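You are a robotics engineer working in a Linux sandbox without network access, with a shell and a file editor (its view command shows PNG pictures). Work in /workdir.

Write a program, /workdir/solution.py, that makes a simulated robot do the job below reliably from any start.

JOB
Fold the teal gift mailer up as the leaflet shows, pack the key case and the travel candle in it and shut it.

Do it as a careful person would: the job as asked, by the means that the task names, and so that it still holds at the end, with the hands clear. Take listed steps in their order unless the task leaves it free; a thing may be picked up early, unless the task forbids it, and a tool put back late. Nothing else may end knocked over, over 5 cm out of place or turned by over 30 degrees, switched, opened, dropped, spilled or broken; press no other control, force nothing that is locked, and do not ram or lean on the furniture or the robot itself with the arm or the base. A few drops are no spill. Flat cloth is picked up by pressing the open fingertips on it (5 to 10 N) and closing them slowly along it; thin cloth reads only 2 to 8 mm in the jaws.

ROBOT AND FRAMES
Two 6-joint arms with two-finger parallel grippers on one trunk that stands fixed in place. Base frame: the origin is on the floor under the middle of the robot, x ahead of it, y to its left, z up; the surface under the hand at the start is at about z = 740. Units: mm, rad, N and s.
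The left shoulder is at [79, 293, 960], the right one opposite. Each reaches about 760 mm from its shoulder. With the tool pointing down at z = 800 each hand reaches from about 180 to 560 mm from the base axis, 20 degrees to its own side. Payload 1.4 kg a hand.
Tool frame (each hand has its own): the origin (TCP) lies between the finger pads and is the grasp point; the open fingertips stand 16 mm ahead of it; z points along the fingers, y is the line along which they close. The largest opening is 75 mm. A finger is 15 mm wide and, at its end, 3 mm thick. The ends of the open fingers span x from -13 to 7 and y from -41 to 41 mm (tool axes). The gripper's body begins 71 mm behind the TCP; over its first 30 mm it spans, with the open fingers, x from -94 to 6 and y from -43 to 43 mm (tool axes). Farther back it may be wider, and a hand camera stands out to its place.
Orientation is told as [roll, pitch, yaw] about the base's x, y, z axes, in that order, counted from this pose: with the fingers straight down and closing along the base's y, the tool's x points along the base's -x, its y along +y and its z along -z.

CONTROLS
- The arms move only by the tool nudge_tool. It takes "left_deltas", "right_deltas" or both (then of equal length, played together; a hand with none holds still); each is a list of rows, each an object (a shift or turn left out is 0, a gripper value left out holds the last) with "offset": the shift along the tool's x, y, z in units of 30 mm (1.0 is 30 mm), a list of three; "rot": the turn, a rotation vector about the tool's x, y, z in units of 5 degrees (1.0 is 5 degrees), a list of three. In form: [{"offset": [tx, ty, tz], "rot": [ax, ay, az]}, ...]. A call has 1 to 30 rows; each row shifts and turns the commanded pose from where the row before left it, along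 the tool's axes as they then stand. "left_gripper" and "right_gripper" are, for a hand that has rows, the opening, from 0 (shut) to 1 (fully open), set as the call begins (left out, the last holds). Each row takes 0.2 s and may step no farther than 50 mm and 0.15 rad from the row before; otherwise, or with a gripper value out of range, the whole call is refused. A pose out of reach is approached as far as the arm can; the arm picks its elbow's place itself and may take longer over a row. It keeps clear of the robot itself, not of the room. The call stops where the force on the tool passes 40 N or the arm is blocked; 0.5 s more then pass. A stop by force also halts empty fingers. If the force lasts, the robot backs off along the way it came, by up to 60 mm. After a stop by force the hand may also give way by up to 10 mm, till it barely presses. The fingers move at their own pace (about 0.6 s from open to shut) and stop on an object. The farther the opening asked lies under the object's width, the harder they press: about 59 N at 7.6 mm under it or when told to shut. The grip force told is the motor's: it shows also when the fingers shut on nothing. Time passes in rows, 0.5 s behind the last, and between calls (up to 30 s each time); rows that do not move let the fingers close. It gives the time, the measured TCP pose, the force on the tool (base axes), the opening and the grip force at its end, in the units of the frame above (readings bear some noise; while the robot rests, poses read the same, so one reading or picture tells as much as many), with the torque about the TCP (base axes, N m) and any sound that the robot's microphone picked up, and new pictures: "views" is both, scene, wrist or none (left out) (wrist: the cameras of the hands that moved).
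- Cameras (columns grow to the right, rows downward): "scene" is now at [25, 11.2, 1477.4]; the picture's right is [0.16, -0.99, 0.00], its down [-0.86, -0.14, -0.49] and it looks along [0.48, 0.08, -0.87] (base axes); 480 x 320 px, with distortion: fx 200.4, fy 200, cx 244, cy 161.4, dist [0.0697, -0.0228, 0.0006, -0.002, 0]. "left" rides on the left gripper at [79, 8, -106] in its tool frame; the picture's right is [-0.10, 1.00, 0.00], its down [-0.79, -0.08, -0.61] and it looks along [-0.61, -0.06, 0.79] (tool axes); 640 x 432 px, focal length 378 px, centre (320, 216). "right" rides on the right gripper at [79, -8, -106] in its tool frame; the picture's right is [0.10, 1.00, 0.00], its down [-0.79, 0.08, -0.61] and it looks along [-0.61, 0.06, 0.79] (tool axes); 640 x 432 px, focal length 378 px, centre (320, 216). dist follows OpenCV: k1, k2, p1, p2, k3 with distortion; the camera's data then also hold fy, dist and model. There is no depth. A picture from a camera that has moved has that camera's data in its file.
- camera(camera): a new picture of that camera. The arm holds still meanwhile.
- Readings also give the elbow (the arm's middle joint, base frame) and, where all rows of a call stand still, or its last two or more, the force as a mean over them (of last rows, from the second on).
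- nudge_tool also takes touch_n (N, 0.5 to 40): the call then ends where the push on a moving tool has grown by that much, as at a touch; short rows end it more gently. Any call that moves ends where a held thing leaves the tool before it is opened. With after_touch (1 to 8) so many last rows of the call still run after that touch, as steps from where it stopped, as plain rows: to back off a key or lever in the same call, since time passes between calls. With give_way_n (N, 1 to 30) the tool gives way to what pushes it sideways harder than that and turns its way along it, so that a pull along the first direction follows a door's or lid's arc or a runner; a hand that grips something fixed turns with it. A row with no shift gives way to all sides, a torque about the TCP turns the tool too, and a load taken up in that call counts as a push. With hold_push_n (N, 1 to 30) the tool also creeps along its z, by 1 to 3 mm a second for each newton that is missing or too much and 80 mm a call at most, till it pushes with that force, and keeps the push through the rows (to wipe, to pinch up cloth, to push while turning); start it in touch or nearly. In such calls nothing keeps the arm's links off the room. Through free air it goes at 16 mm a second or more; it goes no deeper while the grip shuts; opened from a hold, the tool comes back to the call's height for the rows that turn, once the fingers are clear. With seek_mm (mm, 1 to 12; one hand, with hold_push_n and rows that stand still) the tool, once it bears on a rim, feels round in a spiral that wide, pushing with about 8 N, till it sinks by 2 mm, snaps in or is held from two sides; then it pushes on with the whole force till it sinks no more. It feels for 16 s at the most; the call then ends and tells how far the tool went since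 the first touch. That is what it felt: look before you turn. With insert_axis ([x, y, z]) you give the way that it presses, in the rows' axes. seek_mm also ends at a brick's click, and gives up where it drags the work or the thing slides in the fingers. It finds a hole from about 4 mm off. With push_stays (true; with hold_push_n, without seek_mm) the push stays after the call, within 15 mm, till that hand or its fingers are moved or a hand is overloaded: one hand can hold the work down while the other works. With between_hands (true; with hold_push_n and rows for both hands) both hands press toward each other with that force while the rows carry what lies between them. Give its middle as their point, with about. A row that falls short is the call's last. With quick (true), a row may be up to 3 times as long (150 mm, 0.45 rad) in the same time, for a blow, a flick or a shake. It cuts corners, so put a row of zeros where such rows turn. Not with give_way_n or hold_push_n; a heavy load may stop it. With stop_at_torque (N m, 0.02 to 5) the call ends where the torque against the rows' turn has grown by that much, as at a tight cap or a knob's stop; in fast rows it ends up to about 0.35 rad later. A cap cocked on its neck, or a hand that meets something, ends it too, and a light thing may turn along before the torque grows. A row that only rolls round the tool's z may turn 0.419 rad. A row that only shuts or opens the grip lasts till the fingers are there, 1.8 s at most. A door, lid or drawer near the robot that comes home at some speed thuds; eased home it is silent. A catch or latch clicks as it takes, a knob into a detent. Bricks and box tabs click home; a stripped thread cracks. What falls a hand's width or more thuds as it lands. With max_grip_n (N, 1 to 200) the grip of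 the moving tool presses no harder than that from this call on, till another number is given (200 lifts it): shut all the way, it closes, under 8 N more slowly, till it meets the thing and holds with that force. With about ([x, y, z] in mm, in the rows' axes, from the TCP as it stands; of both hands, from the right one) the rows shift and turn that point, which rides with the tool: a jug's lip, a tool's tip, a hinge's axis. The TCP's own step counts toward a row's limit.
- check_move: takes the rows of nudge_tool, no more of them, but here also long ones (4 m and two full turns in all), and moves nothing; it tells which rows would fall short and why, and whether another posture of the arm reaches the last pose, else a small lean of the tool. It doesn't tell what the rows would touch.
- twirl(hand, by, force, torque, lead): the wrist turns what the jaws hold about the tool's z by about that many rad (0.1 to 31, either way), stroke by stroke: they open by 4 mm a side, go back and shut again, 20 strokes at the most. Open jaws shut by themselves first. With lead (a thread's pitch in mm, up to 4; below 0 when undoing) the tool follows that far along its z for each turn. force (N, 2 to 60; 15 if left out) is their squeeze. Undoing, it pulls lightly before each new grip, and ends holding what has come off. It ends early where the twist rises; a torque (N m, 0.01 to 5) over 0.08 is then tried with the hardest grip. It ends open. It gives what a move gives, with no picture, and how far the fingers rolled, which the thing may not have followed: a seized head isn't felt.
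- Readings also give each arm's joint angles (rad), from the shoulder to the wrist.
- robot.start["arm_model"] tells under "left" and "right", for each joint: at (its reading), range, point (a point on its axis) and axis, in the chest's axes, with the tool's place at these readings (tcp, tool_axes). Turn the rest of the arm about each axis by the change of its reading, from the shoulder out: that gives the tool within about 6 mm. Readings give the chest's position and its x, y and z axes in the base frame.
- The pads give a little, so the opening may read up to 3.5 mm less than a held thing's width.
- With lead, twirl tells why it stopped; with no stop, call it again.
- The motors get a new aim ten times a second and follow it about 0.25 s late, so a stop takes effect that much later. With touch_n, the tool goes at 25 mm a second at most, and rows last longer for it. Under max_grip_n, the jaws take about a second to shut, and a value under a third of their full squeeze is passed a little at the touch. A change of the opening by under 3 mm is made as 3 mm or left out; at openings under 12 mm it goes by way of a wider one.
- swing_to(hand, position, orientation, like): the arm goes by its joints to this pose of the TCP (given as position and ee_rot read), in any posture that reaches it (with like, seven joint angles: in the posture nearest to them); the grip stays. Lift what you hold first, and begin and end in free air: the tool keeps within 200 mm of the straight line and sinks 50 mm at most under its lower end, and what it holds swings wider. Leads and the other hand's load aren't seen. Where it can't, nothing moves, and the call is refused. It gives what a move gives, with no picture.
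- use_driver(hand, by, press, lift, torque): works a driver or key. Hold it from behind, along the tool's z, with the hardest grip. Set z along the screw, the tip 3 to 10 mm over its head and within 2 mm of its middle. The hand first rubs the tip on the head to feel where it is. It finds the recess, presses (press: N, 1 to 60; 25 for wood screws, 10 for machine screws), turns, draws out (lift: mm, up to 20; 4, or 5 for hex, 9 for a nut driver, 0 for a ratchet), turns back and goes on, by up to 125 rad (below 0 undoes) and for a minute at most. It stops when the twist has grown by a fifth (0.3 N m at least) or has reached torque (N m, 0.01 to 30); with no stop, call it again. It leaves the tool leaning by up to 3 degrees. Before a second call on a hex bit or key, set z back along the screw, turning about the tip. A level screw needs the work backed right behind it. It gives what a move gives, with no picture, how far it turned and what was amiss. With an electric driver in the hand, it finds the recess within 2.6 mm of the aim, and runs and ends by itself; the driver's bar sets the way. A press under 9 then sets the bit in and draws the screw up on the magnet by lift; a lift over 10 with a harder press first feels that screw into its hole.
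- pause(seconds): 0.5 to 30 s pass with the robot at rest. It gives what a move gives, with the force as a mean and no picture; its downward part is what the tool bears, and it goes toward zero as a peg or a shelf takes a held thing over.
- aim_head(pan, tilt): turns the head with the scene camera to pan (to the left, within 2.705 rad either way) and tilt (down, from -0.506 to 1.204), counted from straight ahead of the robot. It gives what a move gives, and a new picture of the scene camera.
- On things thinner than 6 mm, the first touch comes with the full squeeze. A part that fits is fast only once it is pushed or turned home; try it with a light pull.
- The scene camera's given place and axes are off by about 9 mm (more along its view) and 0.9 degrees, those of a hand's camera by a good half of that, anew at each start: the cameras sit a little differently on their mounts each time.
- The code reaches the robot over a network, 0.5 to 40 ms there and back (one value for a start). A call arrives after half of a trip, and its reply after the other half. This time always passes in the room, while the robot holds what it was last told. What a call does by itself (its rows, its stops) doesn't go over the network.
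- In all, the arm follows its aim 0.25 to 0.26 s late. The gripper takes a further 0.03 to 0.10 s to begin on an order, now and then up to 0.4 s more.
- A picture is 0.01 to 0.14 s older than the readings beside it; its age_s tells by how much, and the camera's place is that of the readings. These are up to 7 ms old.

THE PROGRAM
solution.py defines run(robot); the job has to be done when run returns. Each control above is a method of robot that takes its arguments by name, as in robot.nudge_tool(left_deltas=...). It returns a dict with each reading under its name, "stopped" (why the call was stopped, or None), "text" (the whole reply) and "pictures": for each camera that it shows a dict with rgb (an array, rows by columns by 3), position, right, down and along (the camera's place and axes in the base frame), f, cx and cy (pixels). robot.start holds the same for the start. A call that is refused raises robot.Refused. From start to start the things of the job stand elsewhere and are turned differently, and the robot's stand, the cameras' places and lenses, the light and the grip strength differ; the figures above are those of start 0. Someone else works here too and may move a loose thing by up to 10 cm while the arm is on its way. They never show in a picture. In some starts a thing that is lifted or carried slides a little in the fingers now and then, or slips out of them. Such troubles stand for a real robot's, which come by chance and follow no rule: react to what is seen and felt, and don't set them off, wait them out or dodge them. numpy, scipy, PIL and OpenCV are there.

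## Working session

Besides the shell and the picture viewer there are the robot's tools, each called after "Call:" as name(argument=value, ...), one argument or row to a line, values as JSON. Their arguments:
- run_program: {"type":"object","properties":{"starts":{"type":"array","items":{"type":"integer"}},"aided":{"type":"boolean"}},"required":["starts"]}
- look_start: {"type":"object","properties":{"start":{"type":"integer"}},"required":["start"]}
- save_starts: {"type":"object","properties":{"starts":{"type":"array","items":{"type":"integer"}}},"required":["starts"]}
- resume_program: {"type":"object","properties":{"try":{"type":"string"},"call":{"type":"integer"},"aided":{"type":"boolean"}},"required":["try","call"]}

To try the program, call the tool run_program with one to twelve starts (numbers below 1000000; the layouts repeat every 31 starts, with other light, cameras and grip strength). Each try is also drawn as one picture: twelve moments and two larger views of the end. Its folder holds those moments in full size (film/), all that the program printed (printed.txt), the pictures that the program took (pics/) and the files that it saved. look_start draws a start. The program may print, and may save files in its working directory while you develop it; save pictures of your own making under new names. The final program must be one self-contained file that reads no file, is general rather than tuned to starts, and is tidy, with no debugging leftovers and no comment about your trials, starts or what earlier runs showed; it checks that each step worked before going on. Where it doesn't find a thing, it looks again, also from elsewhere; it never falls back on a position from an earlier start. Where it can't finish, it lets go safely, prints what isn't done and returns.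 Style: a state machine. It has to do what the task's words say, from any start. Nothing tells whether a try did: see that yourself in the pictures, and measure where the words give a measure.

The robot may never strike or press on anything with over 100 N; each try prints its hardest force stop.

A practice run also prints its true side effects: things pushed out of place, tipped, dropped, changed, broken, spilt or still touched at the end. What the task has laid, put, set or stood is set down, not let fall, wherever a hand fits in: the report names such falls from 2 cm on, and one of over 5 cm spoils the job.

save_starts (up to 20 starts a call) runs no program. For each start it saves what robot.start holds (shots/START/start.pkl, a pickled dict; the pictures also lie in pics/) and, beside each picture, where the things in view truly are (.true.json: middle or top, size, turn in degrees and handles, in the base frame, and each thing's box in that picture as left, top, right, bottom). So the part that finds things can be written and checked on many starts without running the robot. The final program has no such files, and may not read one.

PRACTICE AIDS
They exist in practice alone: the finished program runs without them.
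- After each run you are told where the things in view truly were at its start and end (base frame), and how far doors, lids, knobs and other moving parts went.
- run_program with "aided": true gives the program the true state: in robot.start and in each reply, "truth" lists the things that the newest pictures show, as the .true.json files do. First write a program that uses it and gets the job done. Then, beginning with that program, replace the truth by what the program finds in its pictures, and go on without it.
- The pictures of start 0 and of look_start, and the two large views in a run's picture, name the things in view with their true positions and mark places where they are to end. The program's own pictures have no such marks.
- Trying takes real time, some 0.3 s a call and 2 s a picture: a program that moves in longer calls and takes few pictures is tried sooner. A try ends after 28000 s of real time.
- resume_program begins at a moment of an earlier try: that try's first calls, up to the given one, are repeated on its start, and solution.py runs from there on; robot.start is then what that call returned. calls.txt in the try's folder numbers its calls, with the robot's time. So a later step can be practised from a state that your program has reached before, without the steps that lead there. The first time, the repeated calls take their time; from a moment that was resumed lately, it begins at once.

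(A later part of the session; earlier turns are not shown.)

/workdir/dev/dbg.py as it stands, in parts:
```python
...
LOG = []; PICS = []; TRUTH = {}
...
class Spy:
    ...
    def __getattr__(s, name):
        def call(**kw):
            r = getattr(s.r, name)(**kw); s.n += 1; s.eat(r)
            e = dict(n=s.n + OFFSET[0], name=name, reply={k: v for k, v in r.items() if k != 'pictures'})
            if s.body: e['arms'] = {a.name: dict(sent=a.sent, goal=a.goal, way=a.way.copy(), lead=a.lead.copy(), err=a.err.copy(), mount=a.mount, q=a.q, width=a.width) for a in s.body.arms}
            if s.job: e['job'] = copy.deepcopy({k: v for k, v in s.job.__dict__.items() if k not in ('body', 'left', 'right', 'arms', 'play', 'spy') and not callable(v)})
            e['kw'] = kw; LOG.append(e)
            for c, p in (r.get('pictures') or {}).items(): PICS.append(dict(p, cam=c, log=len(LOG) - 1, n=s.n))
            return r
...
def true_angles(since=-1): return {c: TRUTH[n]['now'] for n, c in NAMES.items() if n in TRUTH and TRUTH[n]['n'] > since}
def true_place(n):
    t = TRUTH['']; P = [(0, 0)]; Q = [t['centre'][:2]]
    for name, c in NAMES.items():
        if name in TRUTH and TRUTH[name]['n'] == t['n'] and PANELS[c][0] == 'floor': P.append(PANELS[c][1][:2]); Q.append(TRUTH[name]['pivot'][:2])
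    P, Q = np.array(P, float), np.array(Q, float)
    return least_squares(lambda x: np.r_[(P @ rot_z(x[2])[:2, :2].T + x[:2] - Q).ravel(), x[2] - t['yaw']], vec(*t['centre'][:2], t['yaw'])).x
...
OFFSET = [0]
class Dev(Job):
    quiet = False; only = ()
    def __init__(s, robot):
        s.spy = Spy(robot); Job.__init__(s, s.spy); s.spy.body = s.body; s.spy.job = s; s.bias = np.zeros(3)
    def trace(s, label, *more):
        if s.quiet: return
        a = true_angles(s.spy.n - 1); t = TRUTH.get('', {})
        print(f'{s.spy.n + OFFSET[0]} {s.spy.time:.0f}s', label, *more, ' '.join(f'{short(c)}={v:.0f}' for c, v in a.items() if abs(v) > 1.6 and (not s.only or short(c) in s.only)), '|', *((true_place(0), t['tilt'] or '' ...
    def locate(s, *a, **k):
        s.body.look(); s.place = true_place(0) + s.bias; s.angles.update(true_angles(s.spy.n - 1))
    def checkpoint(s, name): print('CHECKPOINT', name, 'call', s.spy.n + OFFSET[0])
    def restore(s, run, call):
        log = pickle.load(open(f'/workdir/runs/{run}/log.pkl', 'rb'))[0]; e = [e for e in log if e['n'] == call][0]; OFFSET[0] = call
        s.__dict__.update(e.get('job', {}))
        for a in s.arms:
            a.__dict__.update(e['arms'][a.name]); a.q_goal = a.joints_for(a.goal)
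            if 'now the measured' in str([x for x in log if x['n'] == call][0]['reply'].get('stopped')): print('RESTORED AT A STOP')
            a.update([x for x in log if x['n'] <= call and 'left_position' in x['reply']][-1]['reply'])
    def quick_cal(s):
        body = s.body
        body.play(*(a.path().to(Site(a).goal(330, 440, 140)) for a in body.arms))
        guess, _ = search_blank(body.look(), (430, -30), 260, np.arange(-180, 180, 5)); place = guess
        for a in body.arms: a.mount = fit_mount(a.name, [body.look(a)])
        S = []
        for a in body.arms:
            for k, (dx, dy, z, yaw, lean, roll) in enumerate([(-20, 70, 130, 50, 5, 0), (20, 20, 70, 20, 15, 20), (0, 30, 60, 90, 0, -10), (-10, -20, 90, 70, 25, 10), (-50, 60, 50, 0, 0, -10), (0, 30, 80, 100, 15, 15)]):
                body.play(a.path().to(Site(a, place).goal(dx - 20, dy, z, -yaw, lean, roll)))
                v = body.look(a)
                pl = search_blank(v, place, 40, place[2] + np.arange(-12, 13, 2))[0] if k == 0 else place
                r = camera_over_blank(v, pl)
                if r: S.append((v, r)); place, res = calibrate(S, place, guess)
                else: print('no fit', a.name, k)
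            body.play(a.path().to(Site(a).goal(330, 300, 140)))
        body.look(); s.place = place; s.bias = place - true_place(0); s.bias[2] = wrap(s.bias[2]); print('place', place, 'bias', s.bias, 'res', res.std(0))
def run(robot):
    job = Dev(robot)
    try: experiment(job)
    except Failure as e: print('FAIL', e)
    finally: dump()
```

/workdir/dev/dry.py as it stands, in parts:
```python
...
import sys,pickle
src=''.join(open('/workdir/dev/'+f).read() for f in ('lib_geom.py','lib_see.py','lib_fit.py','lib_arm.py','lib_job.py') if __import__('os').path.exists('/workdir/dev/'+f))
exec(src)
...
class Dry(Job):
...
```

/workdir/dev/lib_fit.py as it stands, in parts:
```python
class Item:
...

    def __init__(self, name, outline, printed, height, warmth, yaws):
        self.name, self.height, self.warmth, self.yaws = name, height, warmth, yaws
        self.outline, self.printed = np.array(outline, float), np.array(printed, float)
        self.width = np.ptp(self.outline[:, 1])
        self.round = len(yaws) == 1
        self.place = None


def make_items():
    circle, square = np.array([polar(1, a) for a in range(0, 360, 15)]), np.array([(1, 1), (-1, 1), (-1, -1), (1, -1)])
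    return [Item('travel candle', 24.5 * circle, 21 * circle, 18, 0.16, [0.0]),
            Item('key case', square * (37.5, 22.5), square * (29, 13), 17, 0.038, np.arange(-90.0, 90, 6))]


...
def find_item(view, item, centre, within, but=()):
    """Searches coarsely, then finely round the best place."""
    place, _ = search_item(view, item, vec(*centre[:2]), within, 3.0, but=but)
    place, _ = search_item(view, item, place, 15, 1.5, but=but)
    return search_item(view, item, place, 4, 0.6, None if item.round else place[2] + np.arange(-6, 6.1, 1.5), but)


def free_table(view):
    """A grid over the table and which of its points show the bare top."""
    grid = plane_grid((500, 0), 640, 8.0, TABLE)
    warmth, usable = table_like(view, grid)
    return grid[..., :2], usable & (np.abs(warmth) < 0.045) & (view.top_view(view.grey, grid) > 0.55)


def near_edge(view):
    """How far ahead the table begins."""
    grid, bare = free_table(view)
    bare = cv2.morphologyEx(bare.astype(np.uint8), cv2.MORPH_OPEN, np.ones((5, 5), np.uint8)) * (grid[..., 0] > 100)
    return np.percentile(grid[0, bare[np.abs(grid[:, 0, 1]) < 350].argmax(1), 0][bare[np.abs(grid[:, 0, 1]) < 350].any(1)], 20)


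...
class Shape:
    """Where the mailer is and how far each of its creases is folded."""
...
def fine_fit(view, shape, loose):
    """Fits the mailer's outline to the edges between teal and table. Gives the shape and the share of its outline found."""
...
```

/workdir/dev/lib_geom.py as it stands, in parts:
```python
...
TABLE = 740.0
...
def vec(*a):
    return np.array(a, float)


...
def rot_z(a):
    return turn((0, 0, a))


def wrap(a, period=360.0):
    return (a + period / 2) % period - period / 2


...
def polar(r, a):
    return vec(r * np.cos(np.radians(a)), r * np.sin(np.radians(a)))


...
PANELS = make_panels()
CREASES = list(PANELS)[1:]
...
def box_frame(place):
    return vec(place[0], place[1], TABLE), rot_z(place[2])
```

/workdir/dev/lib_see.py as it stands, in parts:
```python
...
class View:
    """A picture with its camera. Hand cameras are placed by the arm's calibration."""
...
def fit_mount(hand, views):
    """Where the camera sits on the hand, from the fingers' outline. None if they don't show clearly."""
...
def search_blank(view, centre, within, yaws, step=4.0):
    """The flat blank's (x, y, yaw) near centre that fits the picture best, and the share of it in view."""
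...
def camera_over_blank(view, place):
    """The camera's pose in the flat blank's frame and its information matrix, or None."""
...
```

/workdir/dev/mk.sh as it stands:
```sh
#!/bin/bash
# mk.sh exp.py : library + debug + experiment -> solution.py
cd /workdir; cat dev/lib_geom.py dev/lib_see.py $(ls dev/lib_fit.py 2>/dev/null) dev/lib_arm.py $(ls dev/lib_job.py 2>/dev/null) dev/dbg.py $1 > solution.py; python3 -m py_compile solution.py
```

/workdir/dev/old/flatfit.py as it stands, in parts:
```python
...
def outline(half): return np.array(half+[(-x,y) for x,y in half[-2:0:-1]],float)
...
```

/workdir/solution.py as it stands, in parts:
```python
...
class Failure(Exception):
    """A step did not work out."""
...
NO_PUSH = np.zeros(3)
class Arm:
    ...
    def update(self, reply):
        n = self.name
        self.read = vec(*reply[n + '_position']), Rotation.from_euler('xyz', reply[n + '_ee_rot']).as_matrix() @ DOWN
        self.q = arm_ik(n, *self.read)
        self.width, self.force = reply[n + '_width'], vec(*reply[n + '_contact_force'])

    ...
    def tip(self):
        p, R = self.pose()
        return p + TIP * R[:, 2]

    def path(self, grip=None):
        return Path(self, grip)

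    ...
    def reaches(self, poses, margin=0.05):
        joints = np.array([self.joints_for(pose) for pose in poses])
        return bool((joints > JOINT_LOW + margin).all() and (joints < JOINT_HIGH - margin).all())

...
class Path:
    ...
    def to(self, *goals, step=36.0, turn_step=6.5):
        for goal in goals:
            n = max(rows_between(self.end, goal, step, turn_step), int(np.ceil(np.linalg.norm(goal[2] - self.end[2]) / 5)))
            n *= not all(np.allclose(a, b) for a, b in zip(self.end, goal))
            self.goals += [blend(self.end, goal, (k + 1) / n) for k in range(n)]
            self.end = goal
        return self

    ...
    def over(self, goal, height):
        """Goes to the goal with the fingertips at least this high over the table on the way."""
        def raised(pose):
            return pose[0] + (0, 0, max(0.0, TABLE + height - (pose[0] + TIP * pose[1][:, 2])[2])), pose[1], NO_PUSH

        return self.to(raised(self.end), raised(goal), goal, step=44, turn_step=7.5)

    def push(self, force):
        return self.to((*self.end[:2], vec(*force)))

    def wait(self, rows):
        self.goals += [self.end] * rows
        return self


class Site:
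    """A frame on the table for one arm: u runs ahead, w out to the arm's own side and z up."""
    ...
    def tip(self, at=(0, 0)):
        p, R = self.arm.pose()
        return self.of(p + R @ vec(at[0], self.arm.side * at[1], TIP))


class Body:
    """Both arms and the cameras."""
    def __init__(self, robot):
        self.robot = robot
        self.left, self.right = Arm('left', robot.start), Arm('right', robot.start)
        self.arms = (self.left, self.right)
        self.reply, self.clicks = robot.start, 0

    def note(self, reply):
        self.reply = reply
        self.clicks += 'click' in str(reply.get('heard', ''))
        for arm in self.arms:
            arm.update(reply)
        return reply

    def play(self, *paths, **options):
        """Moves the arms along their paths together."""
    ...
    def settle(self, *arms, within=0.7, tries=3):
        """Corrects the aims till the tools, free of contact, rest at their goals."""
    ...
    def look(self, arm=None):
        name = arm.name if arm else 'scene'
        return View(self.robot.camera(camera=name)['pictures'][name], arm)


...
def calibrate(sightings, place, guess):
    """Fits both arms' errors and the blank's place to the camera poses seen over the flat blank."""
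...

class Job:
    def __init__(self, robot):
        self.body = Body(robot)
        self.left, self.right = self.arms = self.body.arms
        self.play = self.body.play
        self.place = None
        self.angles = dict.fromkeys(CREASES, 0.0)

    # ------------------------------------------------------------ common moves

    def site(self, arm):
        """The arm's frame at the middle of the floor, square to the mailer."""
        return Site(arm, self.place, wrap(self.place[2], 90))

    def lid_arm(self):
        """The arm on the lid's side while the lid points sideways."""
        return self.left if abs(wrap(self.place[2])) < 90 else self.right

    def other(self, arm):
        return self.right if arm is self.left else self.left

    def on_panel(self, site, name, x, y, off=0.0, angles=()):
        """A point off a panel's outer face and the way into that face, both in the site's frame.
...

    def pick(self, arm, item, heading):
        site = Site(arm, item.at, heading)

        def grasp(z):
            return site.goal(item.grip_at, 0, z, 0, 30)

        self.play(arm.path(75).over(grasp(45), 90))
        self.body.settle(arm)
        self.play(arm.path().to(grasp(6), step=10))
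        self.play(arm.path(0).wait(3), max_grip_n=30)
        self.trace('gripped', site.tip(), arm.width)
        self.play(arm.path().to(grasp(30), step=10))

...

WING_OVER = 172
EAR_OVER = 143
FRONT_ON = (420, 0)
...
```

View /workdir/v/a.png

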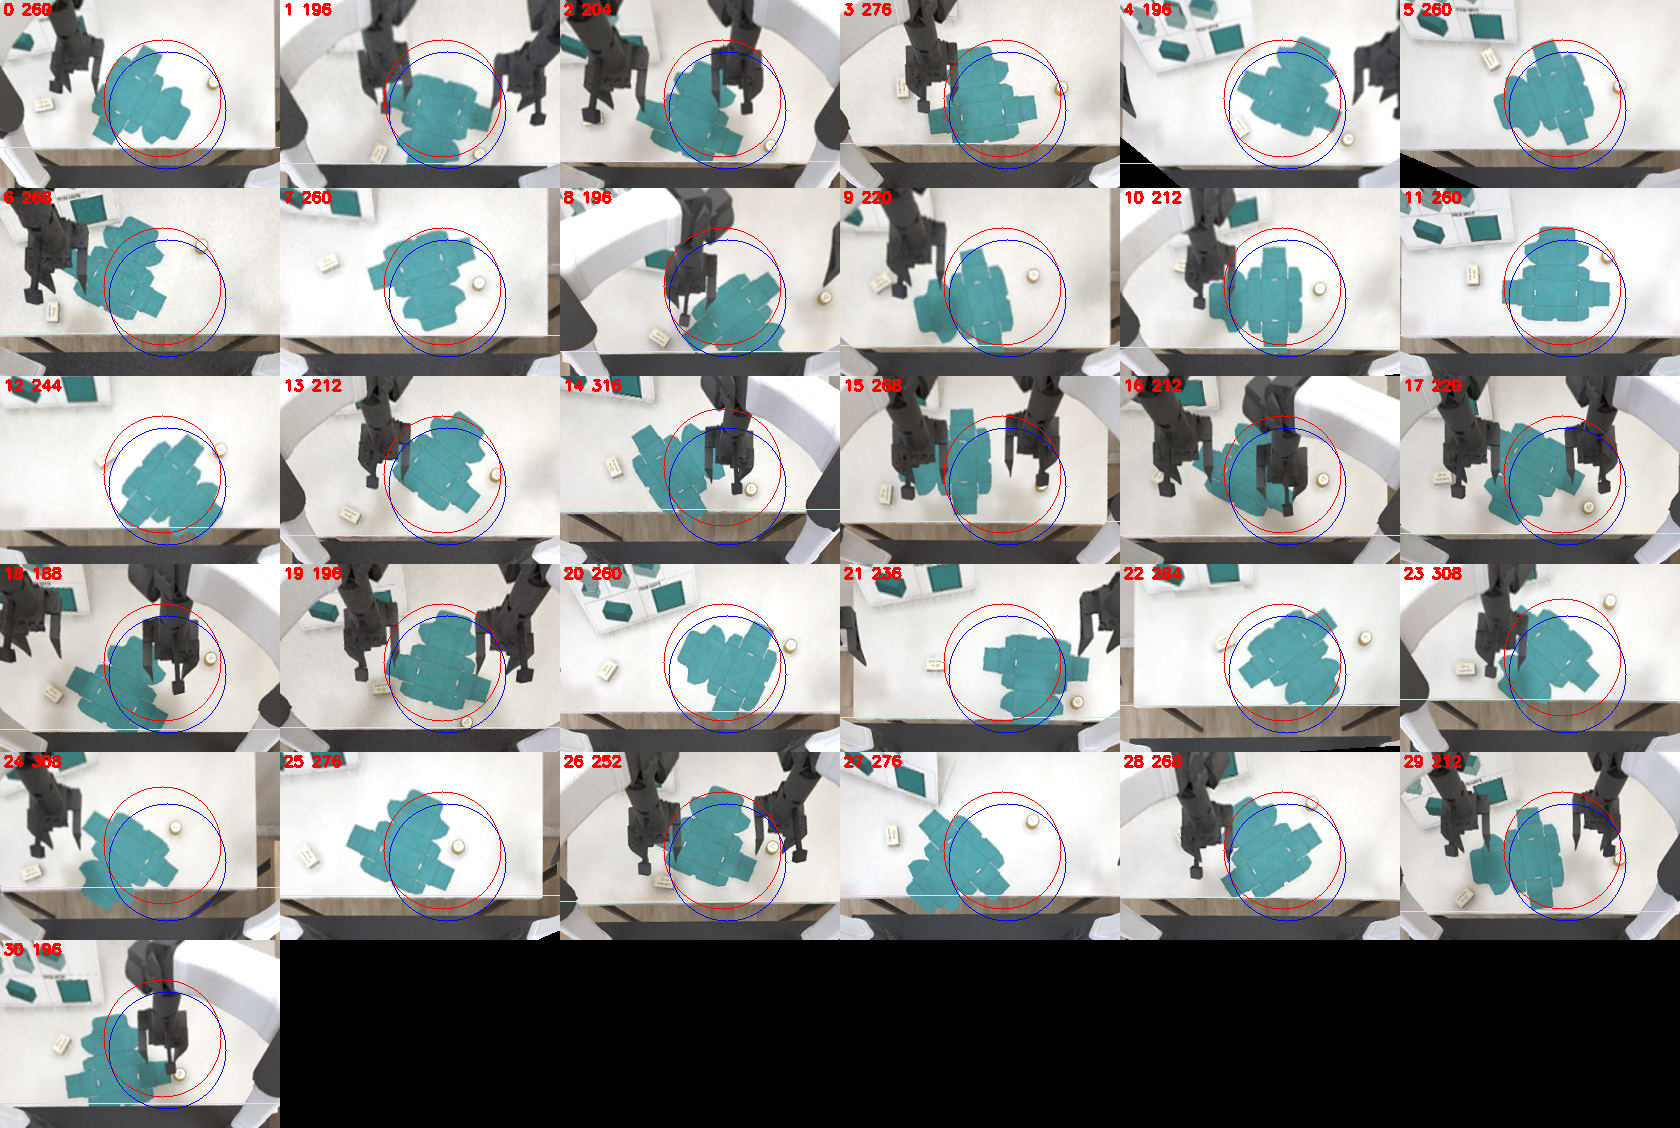

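```bash
cd /workdir; cp dev/lib_job.py dev/old/lib_job_067.py; python3 - <<'E'
s=open('dev/lib_arm.py').read()
s=s.replace('''        for p, R, _ in goals:
            wrist, camera = p + R @ (-44, 0, -166.3), p + R @ self.mount[0]
            if (wrist[2] < 985 and wrist[0] < 215) or (camera[2] < 910 and camera[0] < 212):
                return False
        return self.reaches(goals, 0.12)
''','''        for p, R, _ in goals:
            for part, least_x, free_z in (((-44, 0, -166.3), 215, 985), (self.mount[0], 212, 910),
                                          ((-94, 45, -55), 175, 985), ((-94, -45, -55), 175, 985)):
                x, _, z = p + R @ part
                if x < least_x and z < free_z:
                    return False
        return self.reaches(goals, 0.12)
''').replace("keeps its wrist and camera off the trunk","keeps its hand, wrist and camera off the trunk")
s=s.replace("self.reply, self.clicks, self.head = robot.start, 0, None","self.reply, self.clicks = robot.start, 0\n        self.head_fix = np.zeros(3), np.eye(3)")
s=s.replace('''        self.note(self.robot.aim_head(pan=pan, tilt=tilt))
        self.head = None
''','''        self.note(self.robot.aim_head(pan=pan, tilt=tilt))
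''')
s=s.replace('''        if self.head and not arm:
            view.pos, view.axes = self.head
        return view
''','''        if not arm:
            view.pos, view.axes = view.pos + view.axes @ self.head_fix[0], view.axes @ self.head_fix[1]
        return view

    def correct_head(self, view, pos, axes):
        """Learns how the scene camera sits on the head from its true pose in this view."""
        given = view.axes @ self.head_fix[1].T
        self.head_fix = self.head_fix[0] + given.T @ (pos - view.pos), given.T @ axes
''')
open('dev/lib_arm.py','w').write(s)

s=open('dev/lib_job.py').read()
a=s.index("    def pick(self");b=s.index("WING_OVER = 172")
s=s[:a].rstrip()+"\n\n\n"+s[b:]
a=s.index("class Job:");b=s.index("    # ------------------------------------------------------------ common moves")
s=s[:a]+"class Job(Layout):\n"+s[b:]
open('dev/lib_job.py','w').write(s)
E
cat > dev/lib_open.py <<'E'


# ---------------------------------------------------------------- finding and laying out

HEAD = (0.0, 1.05)
PIVOT = vec(0, 60, 0)       # the blank is turned about this point of it
LOOKS = ((130, -50, 5, 0), (70, -20, 15, 20), (70, -90, 0, -10), (90, -70, 25, 10), (60, 0, 5, 35))  # height, yaw, lean, roll
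PACKING_LEAN = 30


def pivot_of(place):
    return place[:2] + (rot_z(place[2]) @ PIVOT)[:2]


def place_with(pivot, yaw):
    return vec(*(pivot - (rot_z(yaw) @ PIVOT)[:2]), yaw)


def apart(a, b):
    """About how far the mailer's rim lies apart at these two places."""
    return np.linalg.norm(a[:2] - b[:2]) + 2.5 * abs(wrap(a[2] - b[2]))


class Layout:
    """Knows where things are, and moves the flat blank and the items about."""

    def __init__(self, robot):
        self.body = Body(robot)
        self.left, self.right = self.arms = self.body.arms
        self.play = self.body.play
        self.place, self.work_place = None, None
        self.angles = dict.fromkeys(CREASES, 0.0)
        self.items = make_items()
        self.series = []

    def other(self, arm):
        return self.right if arm is self.left else self.left

    def aside(self, arm, ahead=280, out=490):
        """The path that takes a hand out of the scene camera's view of the table."""
        return arm.path().push(NO_PUSH).over(Site(arm).goal(ahead, out, 240), 170 if self.angles['back'] > 10 else 90)

    def viewpoints(self):
        """Pictures of the table: first as things stand, then with the hands and the head elsewhere."""
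        yield self.body.look()
        for pan, ahead, out in ((0, 280, 490), (0.35, 420, 620), (-0.35, 280, 330)):
            self.play(*(self.aside(arm, ahead, out) for arm in self.arms))
            self.body.aim_head(pan, HEAD[1])
            view = self.body.look()
            self.body.aim_head(*HEAD)
            yield view
        self.play(*(self.aside(arm) for arm in self.arms))

    # ------------------------------------------------------------ the flat blank

    def find_blank(self):
        for view in self.viewpoints():
            place, seen = search_blank(view, (450, -30), 300, np.arange(-180, 180, 5.0))
            shape, quality = fine_fit(view, Shape(search_blank(view, place, 12, place[2] + np.arange(-4, 5.0), 2.0)[0]), ())
            self.trace('blank', shape.place, seen, quality)
            if seen > 0.75 and quality > 0.75:
                self.place = shape.place
                return view
        raise Failure('the flat blank is not to be seen')

    def fit_mounts(self):
        for ahead, out, height in ((380, 330, 150), (360, 430, 110), (400, 250, 110)):
            arms = [arm for arm in self.arms if not arm.mount_fitted]
            if arms:
                self.play(*(arm.path(75).over(Site(arm).goal(ahead, out, height), 100) for arm in arms))
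            for arm in arms:
                mount = fit_mount(arm.name, [self.body.look(arm)])
                arm.mount, arm.mount_fitted = mount or arm.mount, bool(mount)
                self.trace('mount', arm.mount[0], arm.mount_fitted)

    def look_goal(self, arm, height, yaw, lean, roll):
        """A goal within reach from which the hand's camera looks as squarely at the blank as it can."""
        p, R, _ = Site(arm).goal(0, 0, height, yaw, lean, roll)
        eye, along = p + R @ arm.mount[0], R @ arm.mount[1][:, 2]
        best = pivot_of(self.place) - (eye + along * (TABLE - eye[2]) / along[2])[:2]
        best[0] = min(best[0], 430)
        goals = (Site(arm, at).goal(0, 0, height, yaw, lean, roll) for at in np.linspace(best, (380, 200 * arm.side), 12))
        return next((goal for goal in goals if arm.can([goal])), None)

    def calibrate_on_blank(self, looks):
        """Looks at the blank with both hands' cameras, and fits the arms and the scene camera to what they see."""
        before, sightings = self.place, []
        for arm in self.arms:
            for goal in filter(None, (self.look_goal(arm, *look) for look in looks)):
                self.play(arm.path(75).over(goal, 60), self.aside(self.other(arm)))
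                view = self.body.look(arm)
                found = camera_over_blank(view, search_blank(view, before, 50, before[2] + np.arange(-12, 13.0, 2))[0])
                sightings += [(view, found)] if found else []
            self.play(self.aside(arm))
        view = self.find_blank()
        head = camera_over_blank(view, self.place)
        counts = [sum(seen.arm is arm for seen, _ in sightings) for arm in self.arms]
        if apart(before, self.place) > 4:
            raise Failure('the blank has been moved')
        if not head or min(counts) < 2:
            raise Failure('the blank does not show clearly')
        self.series.append((before, sightings))
        places, misfit = calibrate(self.arms, self.series)
        self.trace('calibrated', counts, places[-1], misfit)
        if misfit > 2.5:
            self.series.pop()
            raise Failure('the pictures of the blank do not agree')
        self.place = places[-1]
        origin, axes = box_frame(self.place)
        self.body.correct_head(view, origin + axes @ head[0], axes @ head[1])

    def draw_blank(self, tracks):
        """Presses the hands on the blank and draws each along its track. False where they don't reach."""
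        ways = {}
        for arm, track in tracks.items():
            options = ([Site(arm, at).goal(0, 0, 3, 0, lean, roll, push=(0, 0, -8)) for at in track]
                       for lean in (14, 24, 5, 34, 44) for roll in (16, 28))
            ways[arm] = next((goals for goals in options if arm.can(goals)), None)
            if not ways[arm]:
                return False
        self.play(*(arm.path(0).over((way[0][0] + (0, 0, 20), way[0][1], NO_PUSH), 50) for arm, way in ways.items()))
        self.play(*(arm.path().shift((0, 0, -20), step=8).to(way[0]) for arm, way in ways.items()))
        self.play(*(arm.path().to(*way, step=14) for arm, way in ways.items()))
        self.play(*(self.aside(arm, 320, 400) for arm in ways))
        return True

    def slide_blank(self):
        """One stroke toward the work place: with both hands, which can turn the blank, or else with one."""
        miss = wrap(self.work_place[2] - self.place[2])
        by, start = np.clip(1.1 * miss, -52, 52), pivot_of(self.place)
        end = pivot_of(self.work_place) - (abs(miss) > 55) * vec(25, 10)
        shares = np.linspace(0, 1, 9)
        centres = start + 1.1 * np.outer(shares, end - start)
        spokes = np.array([polar(72, 90 + by * (share - 0.5)) for share in shares])
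        if np.linalg.norm(end - start) < 70 and self.draw_blank({arm: centres + arm.side * spokes for arm in self.arms}):
            return
        arm = self.left if start[1] + end[1] > -60 else self.right
        if not any(self.draw_blank({arm: centres[:n]}) for n in (9, 6)):
            raise Failure('the blank is out of reach')

    # ------------------------------------------------------------ the items

    def find(self, item):
        for view in self.viewpoints():
            others = [other.place for other in self.items if other is not item and other.place is not None]
            place, score = find_item(view, item, (450, 0), 620, others)
            self.trace('item', item.name, place, score)
            if score > 0.5:
                item.place = place
                return view
        raise Failure('the %s is not to be seen' % item.name)

    def room_needed(self, grid):
        """For each point of the grid, how far it lies outside the room that the mailer and the fingertips need."""
        needed = (np.linalg.norm(grid - pivot_of(self.work_place) + (12, 5), axis=-1) < 255) \
            | (np.linalg.norm(grid - FRONT_ON, axis=-1) < 245)
        step = grid[0, 1, 0] - grid[0, 0, 0]
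        needed = needed.astype(np.uint8)
        for shift in np.linspace((0, 0), pivot_of(self.work_place) - pivot_of(self.place), 8):
            for *_, outline in PANELS.values():
                corners = outline @ rot_z(self.place[2])[:2, :2].T + self.place[:2] + shift - grid[0, 0]
                cv2.fillPoly(needed, [np.round(corners / step).astype(np.int32)], 1)
        return cv2.distanceTransform(1 - needed, cv2.DIST_L2, 5) * step

    def in_the_way(self, item, view):
        grid = free_table(view)[0]
        nearest = np.linalg.norm(grid - item.place[:2], axis=-1).argmin()
        return self.room_needed(grid).flat[nearest] < item.radius + 12

    def grasp_goal(self, arm, item, at, heading, lean, height, push=0.0):
        return Site(arm, at, heading).goal(item.grip_at * lean / 30, 0, height, 0, lean, push=(0, 0, -push))

    def grasp_for(self, item, leans):
        """The arm, heading and lean with which the item is best taken, or None."""
        headings = np.arange(-180, 180, 10.0) if item.round else wrap(item.place[2] + vec(0, 180))
        options = [(arm, heading, lean) for arm in self.arms for heading in headings for lean in leans]
        options.sort(key=lambda o: abs(o[1]) / 3 + abs(o[2] - PACKING_LEAN) + 150 * (o[0].side * item.place[1] < 0))
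        return next(((arm, heading, lean) for arm, heading, lean in options
                     if arm.can([self.grasp_goal(arm, item, item.place, heading, lean, z) for z in (6, 40, 85)])), None)

    def pick(self, item, leans):
        """Takes the item, after a close look at where it lies now. Gives the arm, its heading and its lean."""
        for _ in range(4):
            grasp = self.grasp_for(item, leans)
            if not grasp:
                raise Failure('the %s is out of reach' % item.name)
            arm, heading, lean = grasp
            above = self.grasp_goal(arm, item, item.place, heading, lean, 85)
            self.play(arm.path(75).over(above, 100), self.aside(self.other(arm)))
            place, score = find_item(self.body.look(arm), item, item.place, 130)
            self.trace('close look', item.name, grasp[1:], place, score)
            if score < 0.45:
                self.play(self.aside(arm))
                self.find(item)
                continue
            moved, item.place = np.linalg.norm(place[:2] - item.place[:2]), place
            if moved < 15:
                break
        else:
            raise Failure('the %s is not where it was seen' % item.name)
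        heading += 0 if item.round else wrap(place[2] - heading, 180)
        self.play(arm.path().to(self.grasp_goal(arm, item, place, heading, lean, 32), step=20))
        self.body.settle(arm, within=1.5)
        self.play(arm.path().to(self.grasp_goal(arm, item, place, heading, lean, 7), step=8))
        if arm.tip()[2] > TABLE + 13:
            raise Failure('the fingers have come down on the %s' % item.name)
        self.play(arm.path(0).wait(3), max_grip_n=30)
        self.trace('gripped', arm.tip(), arm.width)
        self.check_hold(arm, item)
        arm.load = item
        self.play(arm.path().shift((0, 0, 11), step=6))
        self.check_hold(arm, item)
        return arm, heading, lean

    def check_hold(self, arm, item):
        if not -6 < arm.width - item.width < 3:
            raise Failure('the %s is not in the hand' % item.name)

    def let_go(self, arm, opening):
        arm.load = None
        self.play(arm.path(opening).push(NO_PUSH).wait(2), max_grip_n=200)

    def free_spots(self, view, item):
        """Places on the bare table, out of the way, where the item can lie; the best come first."""
        grid, bare = free_table(view)
        bare = cv2.morphologyEx(bare.astype(np.uint8), cv2.MORPH_CLOSE, np.ones((2, 2), np.uint8))
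        bare[np.linalg.norm(grid - item.place[:2], axis=-1) < item.radius + 25] = 1
        room = np.minimum(cv2.distanceTransform(bare, cv2.DIST_L2, 5) * 8 - 5, self.room_needed(grid) - 25)
        spots = grid[room > item.radius]
        cost = np.linalg.norm(np.abs(spots) - (400, 380), axis=-1) + 0.5 * np.linalg.norm(spots - item.place[:2], axis=-1)
        return spots[np.argsort(cost)]

    def set_aside(self, item, view):
        """Carries the item, just over the table, to a free place where it is easy to take."""
        spots = self.free_spots(view, item)
        arm, heading, lean = self.pick(item, (30, 20, 40, 10, 50, 0, -12, -22))
        start = item.place[:2]
        for spot in spots[spots[:, 1] * arm.side > 0][:600:6]:
            for turned in (0.0, heading / 2, heading):
                way = [self.grasp_goal(arm, item, start + (spot - start) * t, heading + (turned - heading) * t, lean, 18)
                       for t in np.linspace(0, 1, 9)]
                if arm.can(way[2:]):
                    self.play(arm.path().to(*way[1:], step=24, turn_step=5))
                    self.check_hold(arm, item)
                    self.play(arm.path().to(self.grasp_goal(arm, item, spot, turned, lean, 6, 1), step=4))
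                    self.let_go(arm, 75)
                    self.trace('set aside', spot, turned)
                    self.play(self.aside(arm))
                    return
        raise Failure('there is no free place for the %s' % item.name)
E
python3 - <<'E'
import re
s=open('/workdir/dev/lib_job.py').read()
s=s.replace('''    def other(self, arm):
        return self.right if arm is self.left else self.left

''','')
open('/workdir/dev/lib_job.py','w').write(s)
s=open('/workdir/dev/lib_arm.py').read()
s=s.replace("        self.load = None\n","        self.mount_fitted, self.load = False, None\n")
open('/workdir/dev/lib_arm.py','w').write(s)
s=open('/workdir/dev/lib_fit.py').read()
s=s.replace("def __init__(self, name, outline, printed, height, warmth, yaws):\n        self.name, self.height, self.warmth, self.yaws = name, height, warmth, yaws","def __init__(self, name, outline, printed, height, warmth, yaws, grip_at):\n        self.name, self.height, self.warmth, self.yaws, self.grip_at = name, height, warmth, yaws, grip_at")
s=s.replace("        self.width = np.ptp(self.outline[:, 1])\n","        self.width, self.radius = np.ptp(self.outline[:, 1]), np.linalg.norm(self.outline, axis=1).max()\n")
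s=s.replace("18, 0.16, [0.0])","18, 0.16, [0.0], 3.5)").replace("np.arange(-90.0, 90, 6))]","np.arange(-90.0, 90, 6), -7.0)]")
open('/workdir/dev/lib_fit.py','w').write(s)
s=open('/workdir/dev/mk.sh').read()
open('/workdir/dev/mk.sh','w').write('''#!/bin/bash
# mk.sh exp.py : library + debug + experiment -> solution.py
cd /workdir; cat dev/lib_geom.py dev/lib_see.py dev/lib_fit.py dev/lib_arm.py dev/lib_open.py dev/lib_job.py $(ls dev/lib_run.py 2>/dev/null) dev/dbg.py $1 > solution.py; python3 -m py_compile solution.py
''')
s=open('/workdir/dev/dry.py').read()
s=s.replace("'lib_arm.py','lib_job.py'","'lib_arm.py','lib_open.py','lib_job.py'")
open('/workdir/dev/dry.py','w').write(s)
E
cat > /tmp/o1.py <<'E'
exec(open('/workdir/dev/dry.py').read())
import json,glob
for s in range(31):
    T={}
    for f in glob.glob(f'shots/{s}/pics/*.true.json'):
        for t in json.load(open(f))['things']: T[t['name']]=t
    b=T['teal gift mailer'];j=Dry((*b['centre'][:2],b['yaw']));j.verbose=False
    st=pickle.load(open(f'shots/{s}/start.pkl','rb'));v=View(st['pictures']['scene']);e=near_edge(v)
    j.work_place=vec(max(455,e+168),-30,180);out=[s,j.place]
    out.append([sum(j.look_goal(a,*l) is not None for l in LOOKS) for a in j.arms])
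    for it in j.items:
        if it.name not in T: continue
        it.place=vec(*T[it.name]['centre'][:2],T[it.name]['yaw']);g=j.grasp_for(it,(30,20,40,10,50,0,-12,-22))
        out+=[it.name[:3],it.place,'WAY' if j.in_the_way(it,v) else '',g and (g[0].name[0],round(g[1]),g[2])]
    n=[]
    def db(tr):
        ok=Layout.draw_blank(j,tr)
        if ok:
            n.append(len(tr))
            if len(tr)==1: t=list(tr.values())[0];j.place=j.place+(*((t[-1]-t[0])/1.1),0)
            else:
                l,r=tr[j.left],tr[j.right];d0,d1=l[0]-r[0],l[-1]-r[-1];by=np.degrees(np.arctan2(d1[1],d1[0])-np.arctan2(d0[1],d0[0]))
                j.place=place_with(pivot_of(j.place)+(l[-1]+r[-1]-l[0]-r[0])/2/1.1,j.place[2]+by/1.1)
        return ok
    j.draw_blank=db;j.fake_play0=j.play;j.play=lambda*p,**k:[setattr(x.arm,'goal',x.end) for x in p]
    try:
        for k in range(9):
            if apart(j.place,j.work_place)<10:break
            j.slide_blank()
    except Failure as e: n.append(str(e))
    print(*out,n)
E
cd /workdir; time python3 /tmp/o1.py
```

```text
0 [477.  52. 150.] [5, 5] tra [ 519. -294.    9.] WAY ('r', 0, 30) key [432. 386. -79.]  ('l', -79, 30) [1, 2]
1 [414. -82.  76.] [5, 5] tra [ 228. -239.  -43.] WAY ('r', 80, 30) key [224. 152. -25.] WAY ('r', 155, 40) [1, 2, 2, 2]
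2 [ 344.   55. -110.] [5, 5] tra [ 273. -262.  -85.] WAY ('r', 60, 30) key [373. 431.  99.]  ('l', 99, 30) [1, 2, 2]
3 [376. -16. -82.] [5, 5] tra [ 473. -322. -135.] WAY ('r', 0, 30) key [ 475.  291. -176.] WAY ('l', 4, 30) [1, 2, 2, 2]
4 [ 466. -114. -114.] [5, 5] tra [ 307. -342. -115.] WAY ('r', 40, 30) key [356.  83.  35.] WAY ('l', 35, 30) [1, 2, 2]
5 [488. -92.  20.] [5, 5] tra [ 504. -325.  161.] WAY ('r', 0, 30) key [ 609.  182. -150.] WAY ('l', 30, 30) [1, 2, 2, 2, 2]
6 [ 460.  110. -117.] [5, 5] tra [ 593. -232.   -9.] WAY ('r', 0, 30) key [345. 346. 177.]  ('l', -3, 20) [1, 2, 2]
7 [544.  -1. 107.] [5, 5] tra [ 458. -224.  131.] WAY ('r', 0, 30) key [541. 363. -64.]  ('l', -64, 30) [1, 2, 2]
8 [ 348. -123.  126.] [5, 5] tra [ 397. -487.  107.]  ('r', 0, 30) key [ 248.  161. -124.] WAY ('l', -124, 30) ['the blank is out of reach']
9 [386. -30.  12.] [5, 5] tra [ 487. -233. -130.] WAY ('r', 0, 30) key [453. 357. -55.]  ('l', -55, 30) [1, 2, 2, 2, 2]
10 [403. -59.   1.] [5, 5] tra [ 443. -235.   97.] WAY ('r', 0, 30) key [526. 300.  78.]  ('l', 78, 30) [1, 2, 2, 2, 2]
11 [430. -62. -91.] [5, 5] tra [ 567. -264.   -3.] WAY ('r', 0, 30) key [ 496.  262. -178.] WAY ('l', 2, 30) [1, 2, 2]
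12 [438. -76. 140.] [5, 5] tra [ 552. -301.  105.] WAY ('r', 0, 30) key [527. 141. -52.] WAY ('l', -52, 30) [2]
13 [ 466.  -43. -128.] [5, 5] tra [ 449. -296. -145.] WAY ('r', 0, 30) key [292. 281.  63.]  ('l', 63, 30) [2, 2]
14 [ 461.  108. -147.] [5, 5] tra [ 394. -219.   -4.] WAY ('r', 0, 30) key [483. 328.  23.]  ('l', 23, 30) [1, 2]
15 [504.  80.   3.] [5, 5] tra [ 408. -229.  -23.] WAY ('r', 0, 30) key [366. 387.  -6.]  ('l', -6, 30) [1, 2, 2, 2, 2]
16 [ 434.   64. -118.] [5, 5] tra [ 426. -241.  -18.] WAY ('r', 0, 30) key [450. 391. 145.]  ('l', -35, 30) [1, 2, 2]
17 [502.  33.  62.] [5, 5] tra [ 310. -185.  157.] WAY ('r', 40, 30) key [428. 391. -85.]  ('l', -85, 30) [1, 2, 2, 2]
18 [ 317.  106. -118.] [5, 5] tra [ 477. -266.  118.] WAY ('r', 0, 30) key [ 341.  361. -126.]  ('l', 54, 30) [1, 2, 2]
19 [ 397.  -67. -107.] [5, 5] tra [ 213. -180.  -44.] WAY ('r', 80, -22) key [350. 156.  95.] WAY ('l', -85, 30) [2, 2]
20 [ 420. -180.  -25.] [5, 5] tra [ 521. -372.   -1.]  ('r', 0, 30) key [422. 357. -34.]  ('l', -34, 30) [2, 2, 2, 2]
21 [ 431. -227.   85.] [5, 5] tra [ 278. -389.   53.]  ('r', 60, 30) key [420. 171.  92.] WAY ('l', -88, 30) [1, 2, 2]
22 [ 536. -111.  125.] [5, 5] tra [ 564. -412.   74.]  ('r', 0, 30) key [554. 137. 115.] WAY ('l', -65, 30) [2, 2]
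23 [513. -48.  49.] [5, 5] tra [ 692. -271.  175.] WAY ('r', 0, 40) key [422. 293. -88.]  ('l', -88, 30) [1, 2, 2, 2]
24 [471.  25.  54.] [5, 5] tra [ 553. -159.  131.] WAY ('r', 0, 30) key [372. 422. -69.]  ('l', -69, 30) [1, 2, 2, 2]
25 [ 412.   60. -114.] [5, 5] tra [ 449. -161.  -26.] WAY ('r', 0, 30) key [ 410.  409. -144.]  ('l', 36, 30) [1, 2, 2]
26 [ 465.   -1. -113.] [5, 5] tra [ 472. -269.   50.] WAY ('r', 0, 30) key [340. 155. -98.] WAY ('l', -98, 30) [1, 2, 2]
27 [418.  71.  44.] [5, 5] tra [ 543. -194.   22.] WAY ('r', 0, 30) key [ 492.  348. -175.]  ('l', 5, 30) [1, 2, 2, 2]
28 [408. -56. -57.] [5, 5] tra [ 629. -212.   74.] WAY ('r', 0, 30) key [ 485.  287. -150.] WAY ('l', 30, 30) [1, 2, 2, 2]
29 [440.   5.   9.] [5, 5] tra [ 431. -344. -137.] WAY ('r', 0, 30) key [272. 291. 137.]  ('l', -43, 0) [1, 2, 2, 2, 2]
30 [298.  89. -82.] [5, 5] tra [ 312. -157.  -17.] WAY ('r', 40, 30) key [438. 314. -31.]  ('l', -31, 30) [1, 2, 2, 2]
real	0m5.376s
user	0m4.453s
sys	0m0.394s
```

```bash
cd /workdir; sed -i 's/for lean in (14, 24, 5, 34, 44) for roll/for lean in (14, 24, 5, 34, 44, -8) for roll/' dev/lib_open.py
cat > dev/lib_run.py <<'E'


# ---------------------------------------------------------------- the state machine

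class Machine(Job):
    """Each state looks, does its part, checks it and names the state that follows."""

    def survey(self):
        self.play(*(self.aside(arm) for arm in self.arms))
        self.body.aim_head(*HEAD)
        self.fit_mounts()
        self.play(*(self.aside(arm) for arm in self.arms))
        self.work_place = vec(max(455, near_edge(self.find_blank()) + 168), -30, 180)
        self.calibrate_on_blank(LOOKS[:3])
        return 'clear_table'

    def clear_table(self):
        for item in self.items:
            view = self.find(item)
            if self.in_the_way(item, view):
                self.set_aside(item, view)
                return 'clear_table'
        return 'line_up'

    def line_up(self):
        self.find_blank()
        if apart(self.place, self.work_place) < 20:
            return 'calibrate'
        self.slide_blank()
        return 'line_up'

    def calibrate(self):
        self.calibrate_on_blank(LOOKS)
        return 'done'
E
python3 - <<'E'
s=open('/workdir/dev/dbg.py').read()
a=s.index("    def quick_cal(s):");b=s.index("def run(robot):")
s=s[:a]+s[b:]
s=s.replace("class Dev(Job):","class Dev(Machine):").replace("Job.__init__(s, s.spy)","Machine.__init__(s, s.spy)")
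s=s.replace("""    def locate(s, *a, **k):
        s.body.look(); s.place = true_place(0) + s.bias; s.angles.update(true_angles(s.spy.n - 1))
""","")
s=s.replace("if s.job: e['job'] = copy.deepcopy({k: v for k, v in s.job.__dict__.items() if k not in ('body', 'left', 'right', 'arms', 'play', 'spy') and not callable(v)})",
"if s.job:\n                e['job'] = copy.deepcopy({k: v for k, v in s.job.__dict__.items() if k not in ('body', 'left', 'right', 'arms', 'play', 'spy', 'series', 'items', 'only') and not callable(v)})\n                e['items'] = [dict(i.__dict__) for i in s.job.items]; e['body'] = dict(head_fix=s.body.head_fix, clicks=s.body.clicks)")
s=s.replace("        s.__dict__.update(e.get('job', {}))\n","        s.__dict__.update(e.get('job', {})); s.body.__dict__.update(e.get('body', {}))\n        for i, d in zip(s.items, e.get('items', ())): i.__dict__.update(d)\n")
s=s.replace("for c, p in (r.get('pictures') or {}).items(): PICS.append(dict(p, cam=c, log=len(LOG) - 1, n=s.n))","for c, p in (r.get('pictures') or {}).items(): PICS.append(dict(p, cam=c, log=len(LOG) - 1, n=s.n + OFFSET[0]))")
s=s.replace("'|', *((true_place(0), t['tilt'] or '') if t.get('n') == s.spy.n else ()))","'|', *((true_place(0), t['tilt'] or '') if t.get('n') == s.spy.n else ()),\n              *(vec(*TRUTH[i.name]['centre'], TRUTH[i.name]['yaw']) for i in s.items if i.name in more and i.name in TRUTH))")
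s=s.replace("if i.name in more and","if any(m is i.name for m in more) and")
open('/workdir/dev/dbg.py','w').write(s)
E
cat > dev/x.py <<'E'
def experiment(j):
    state = 'survey'
    for _ in range(20):
        print('==', state, j.spy.n)
        try: state = getattr(j, state)()
        except Failure as e:
            print('FAIL', e)
            for a in j.arms: a.load = None
            j.play(*(a.path(75).push(NO_PUSH) for a in j.arms)); j.play(*(j.aside(a) for a in j.arms))
        if state == 'done': break
    j.find_blank()
E
dev/mk.sh dev/x.py; python3 /tmp/o1.py | sed -n '9p'
```

```text
8 [ 348. -123.  126.] [5, 5] tra [ 397. -487.  107.]  ('r', 0, 30) key [ 248.  161. -124.] WAY ('l', -124, 30) [1, 2, 2]
```

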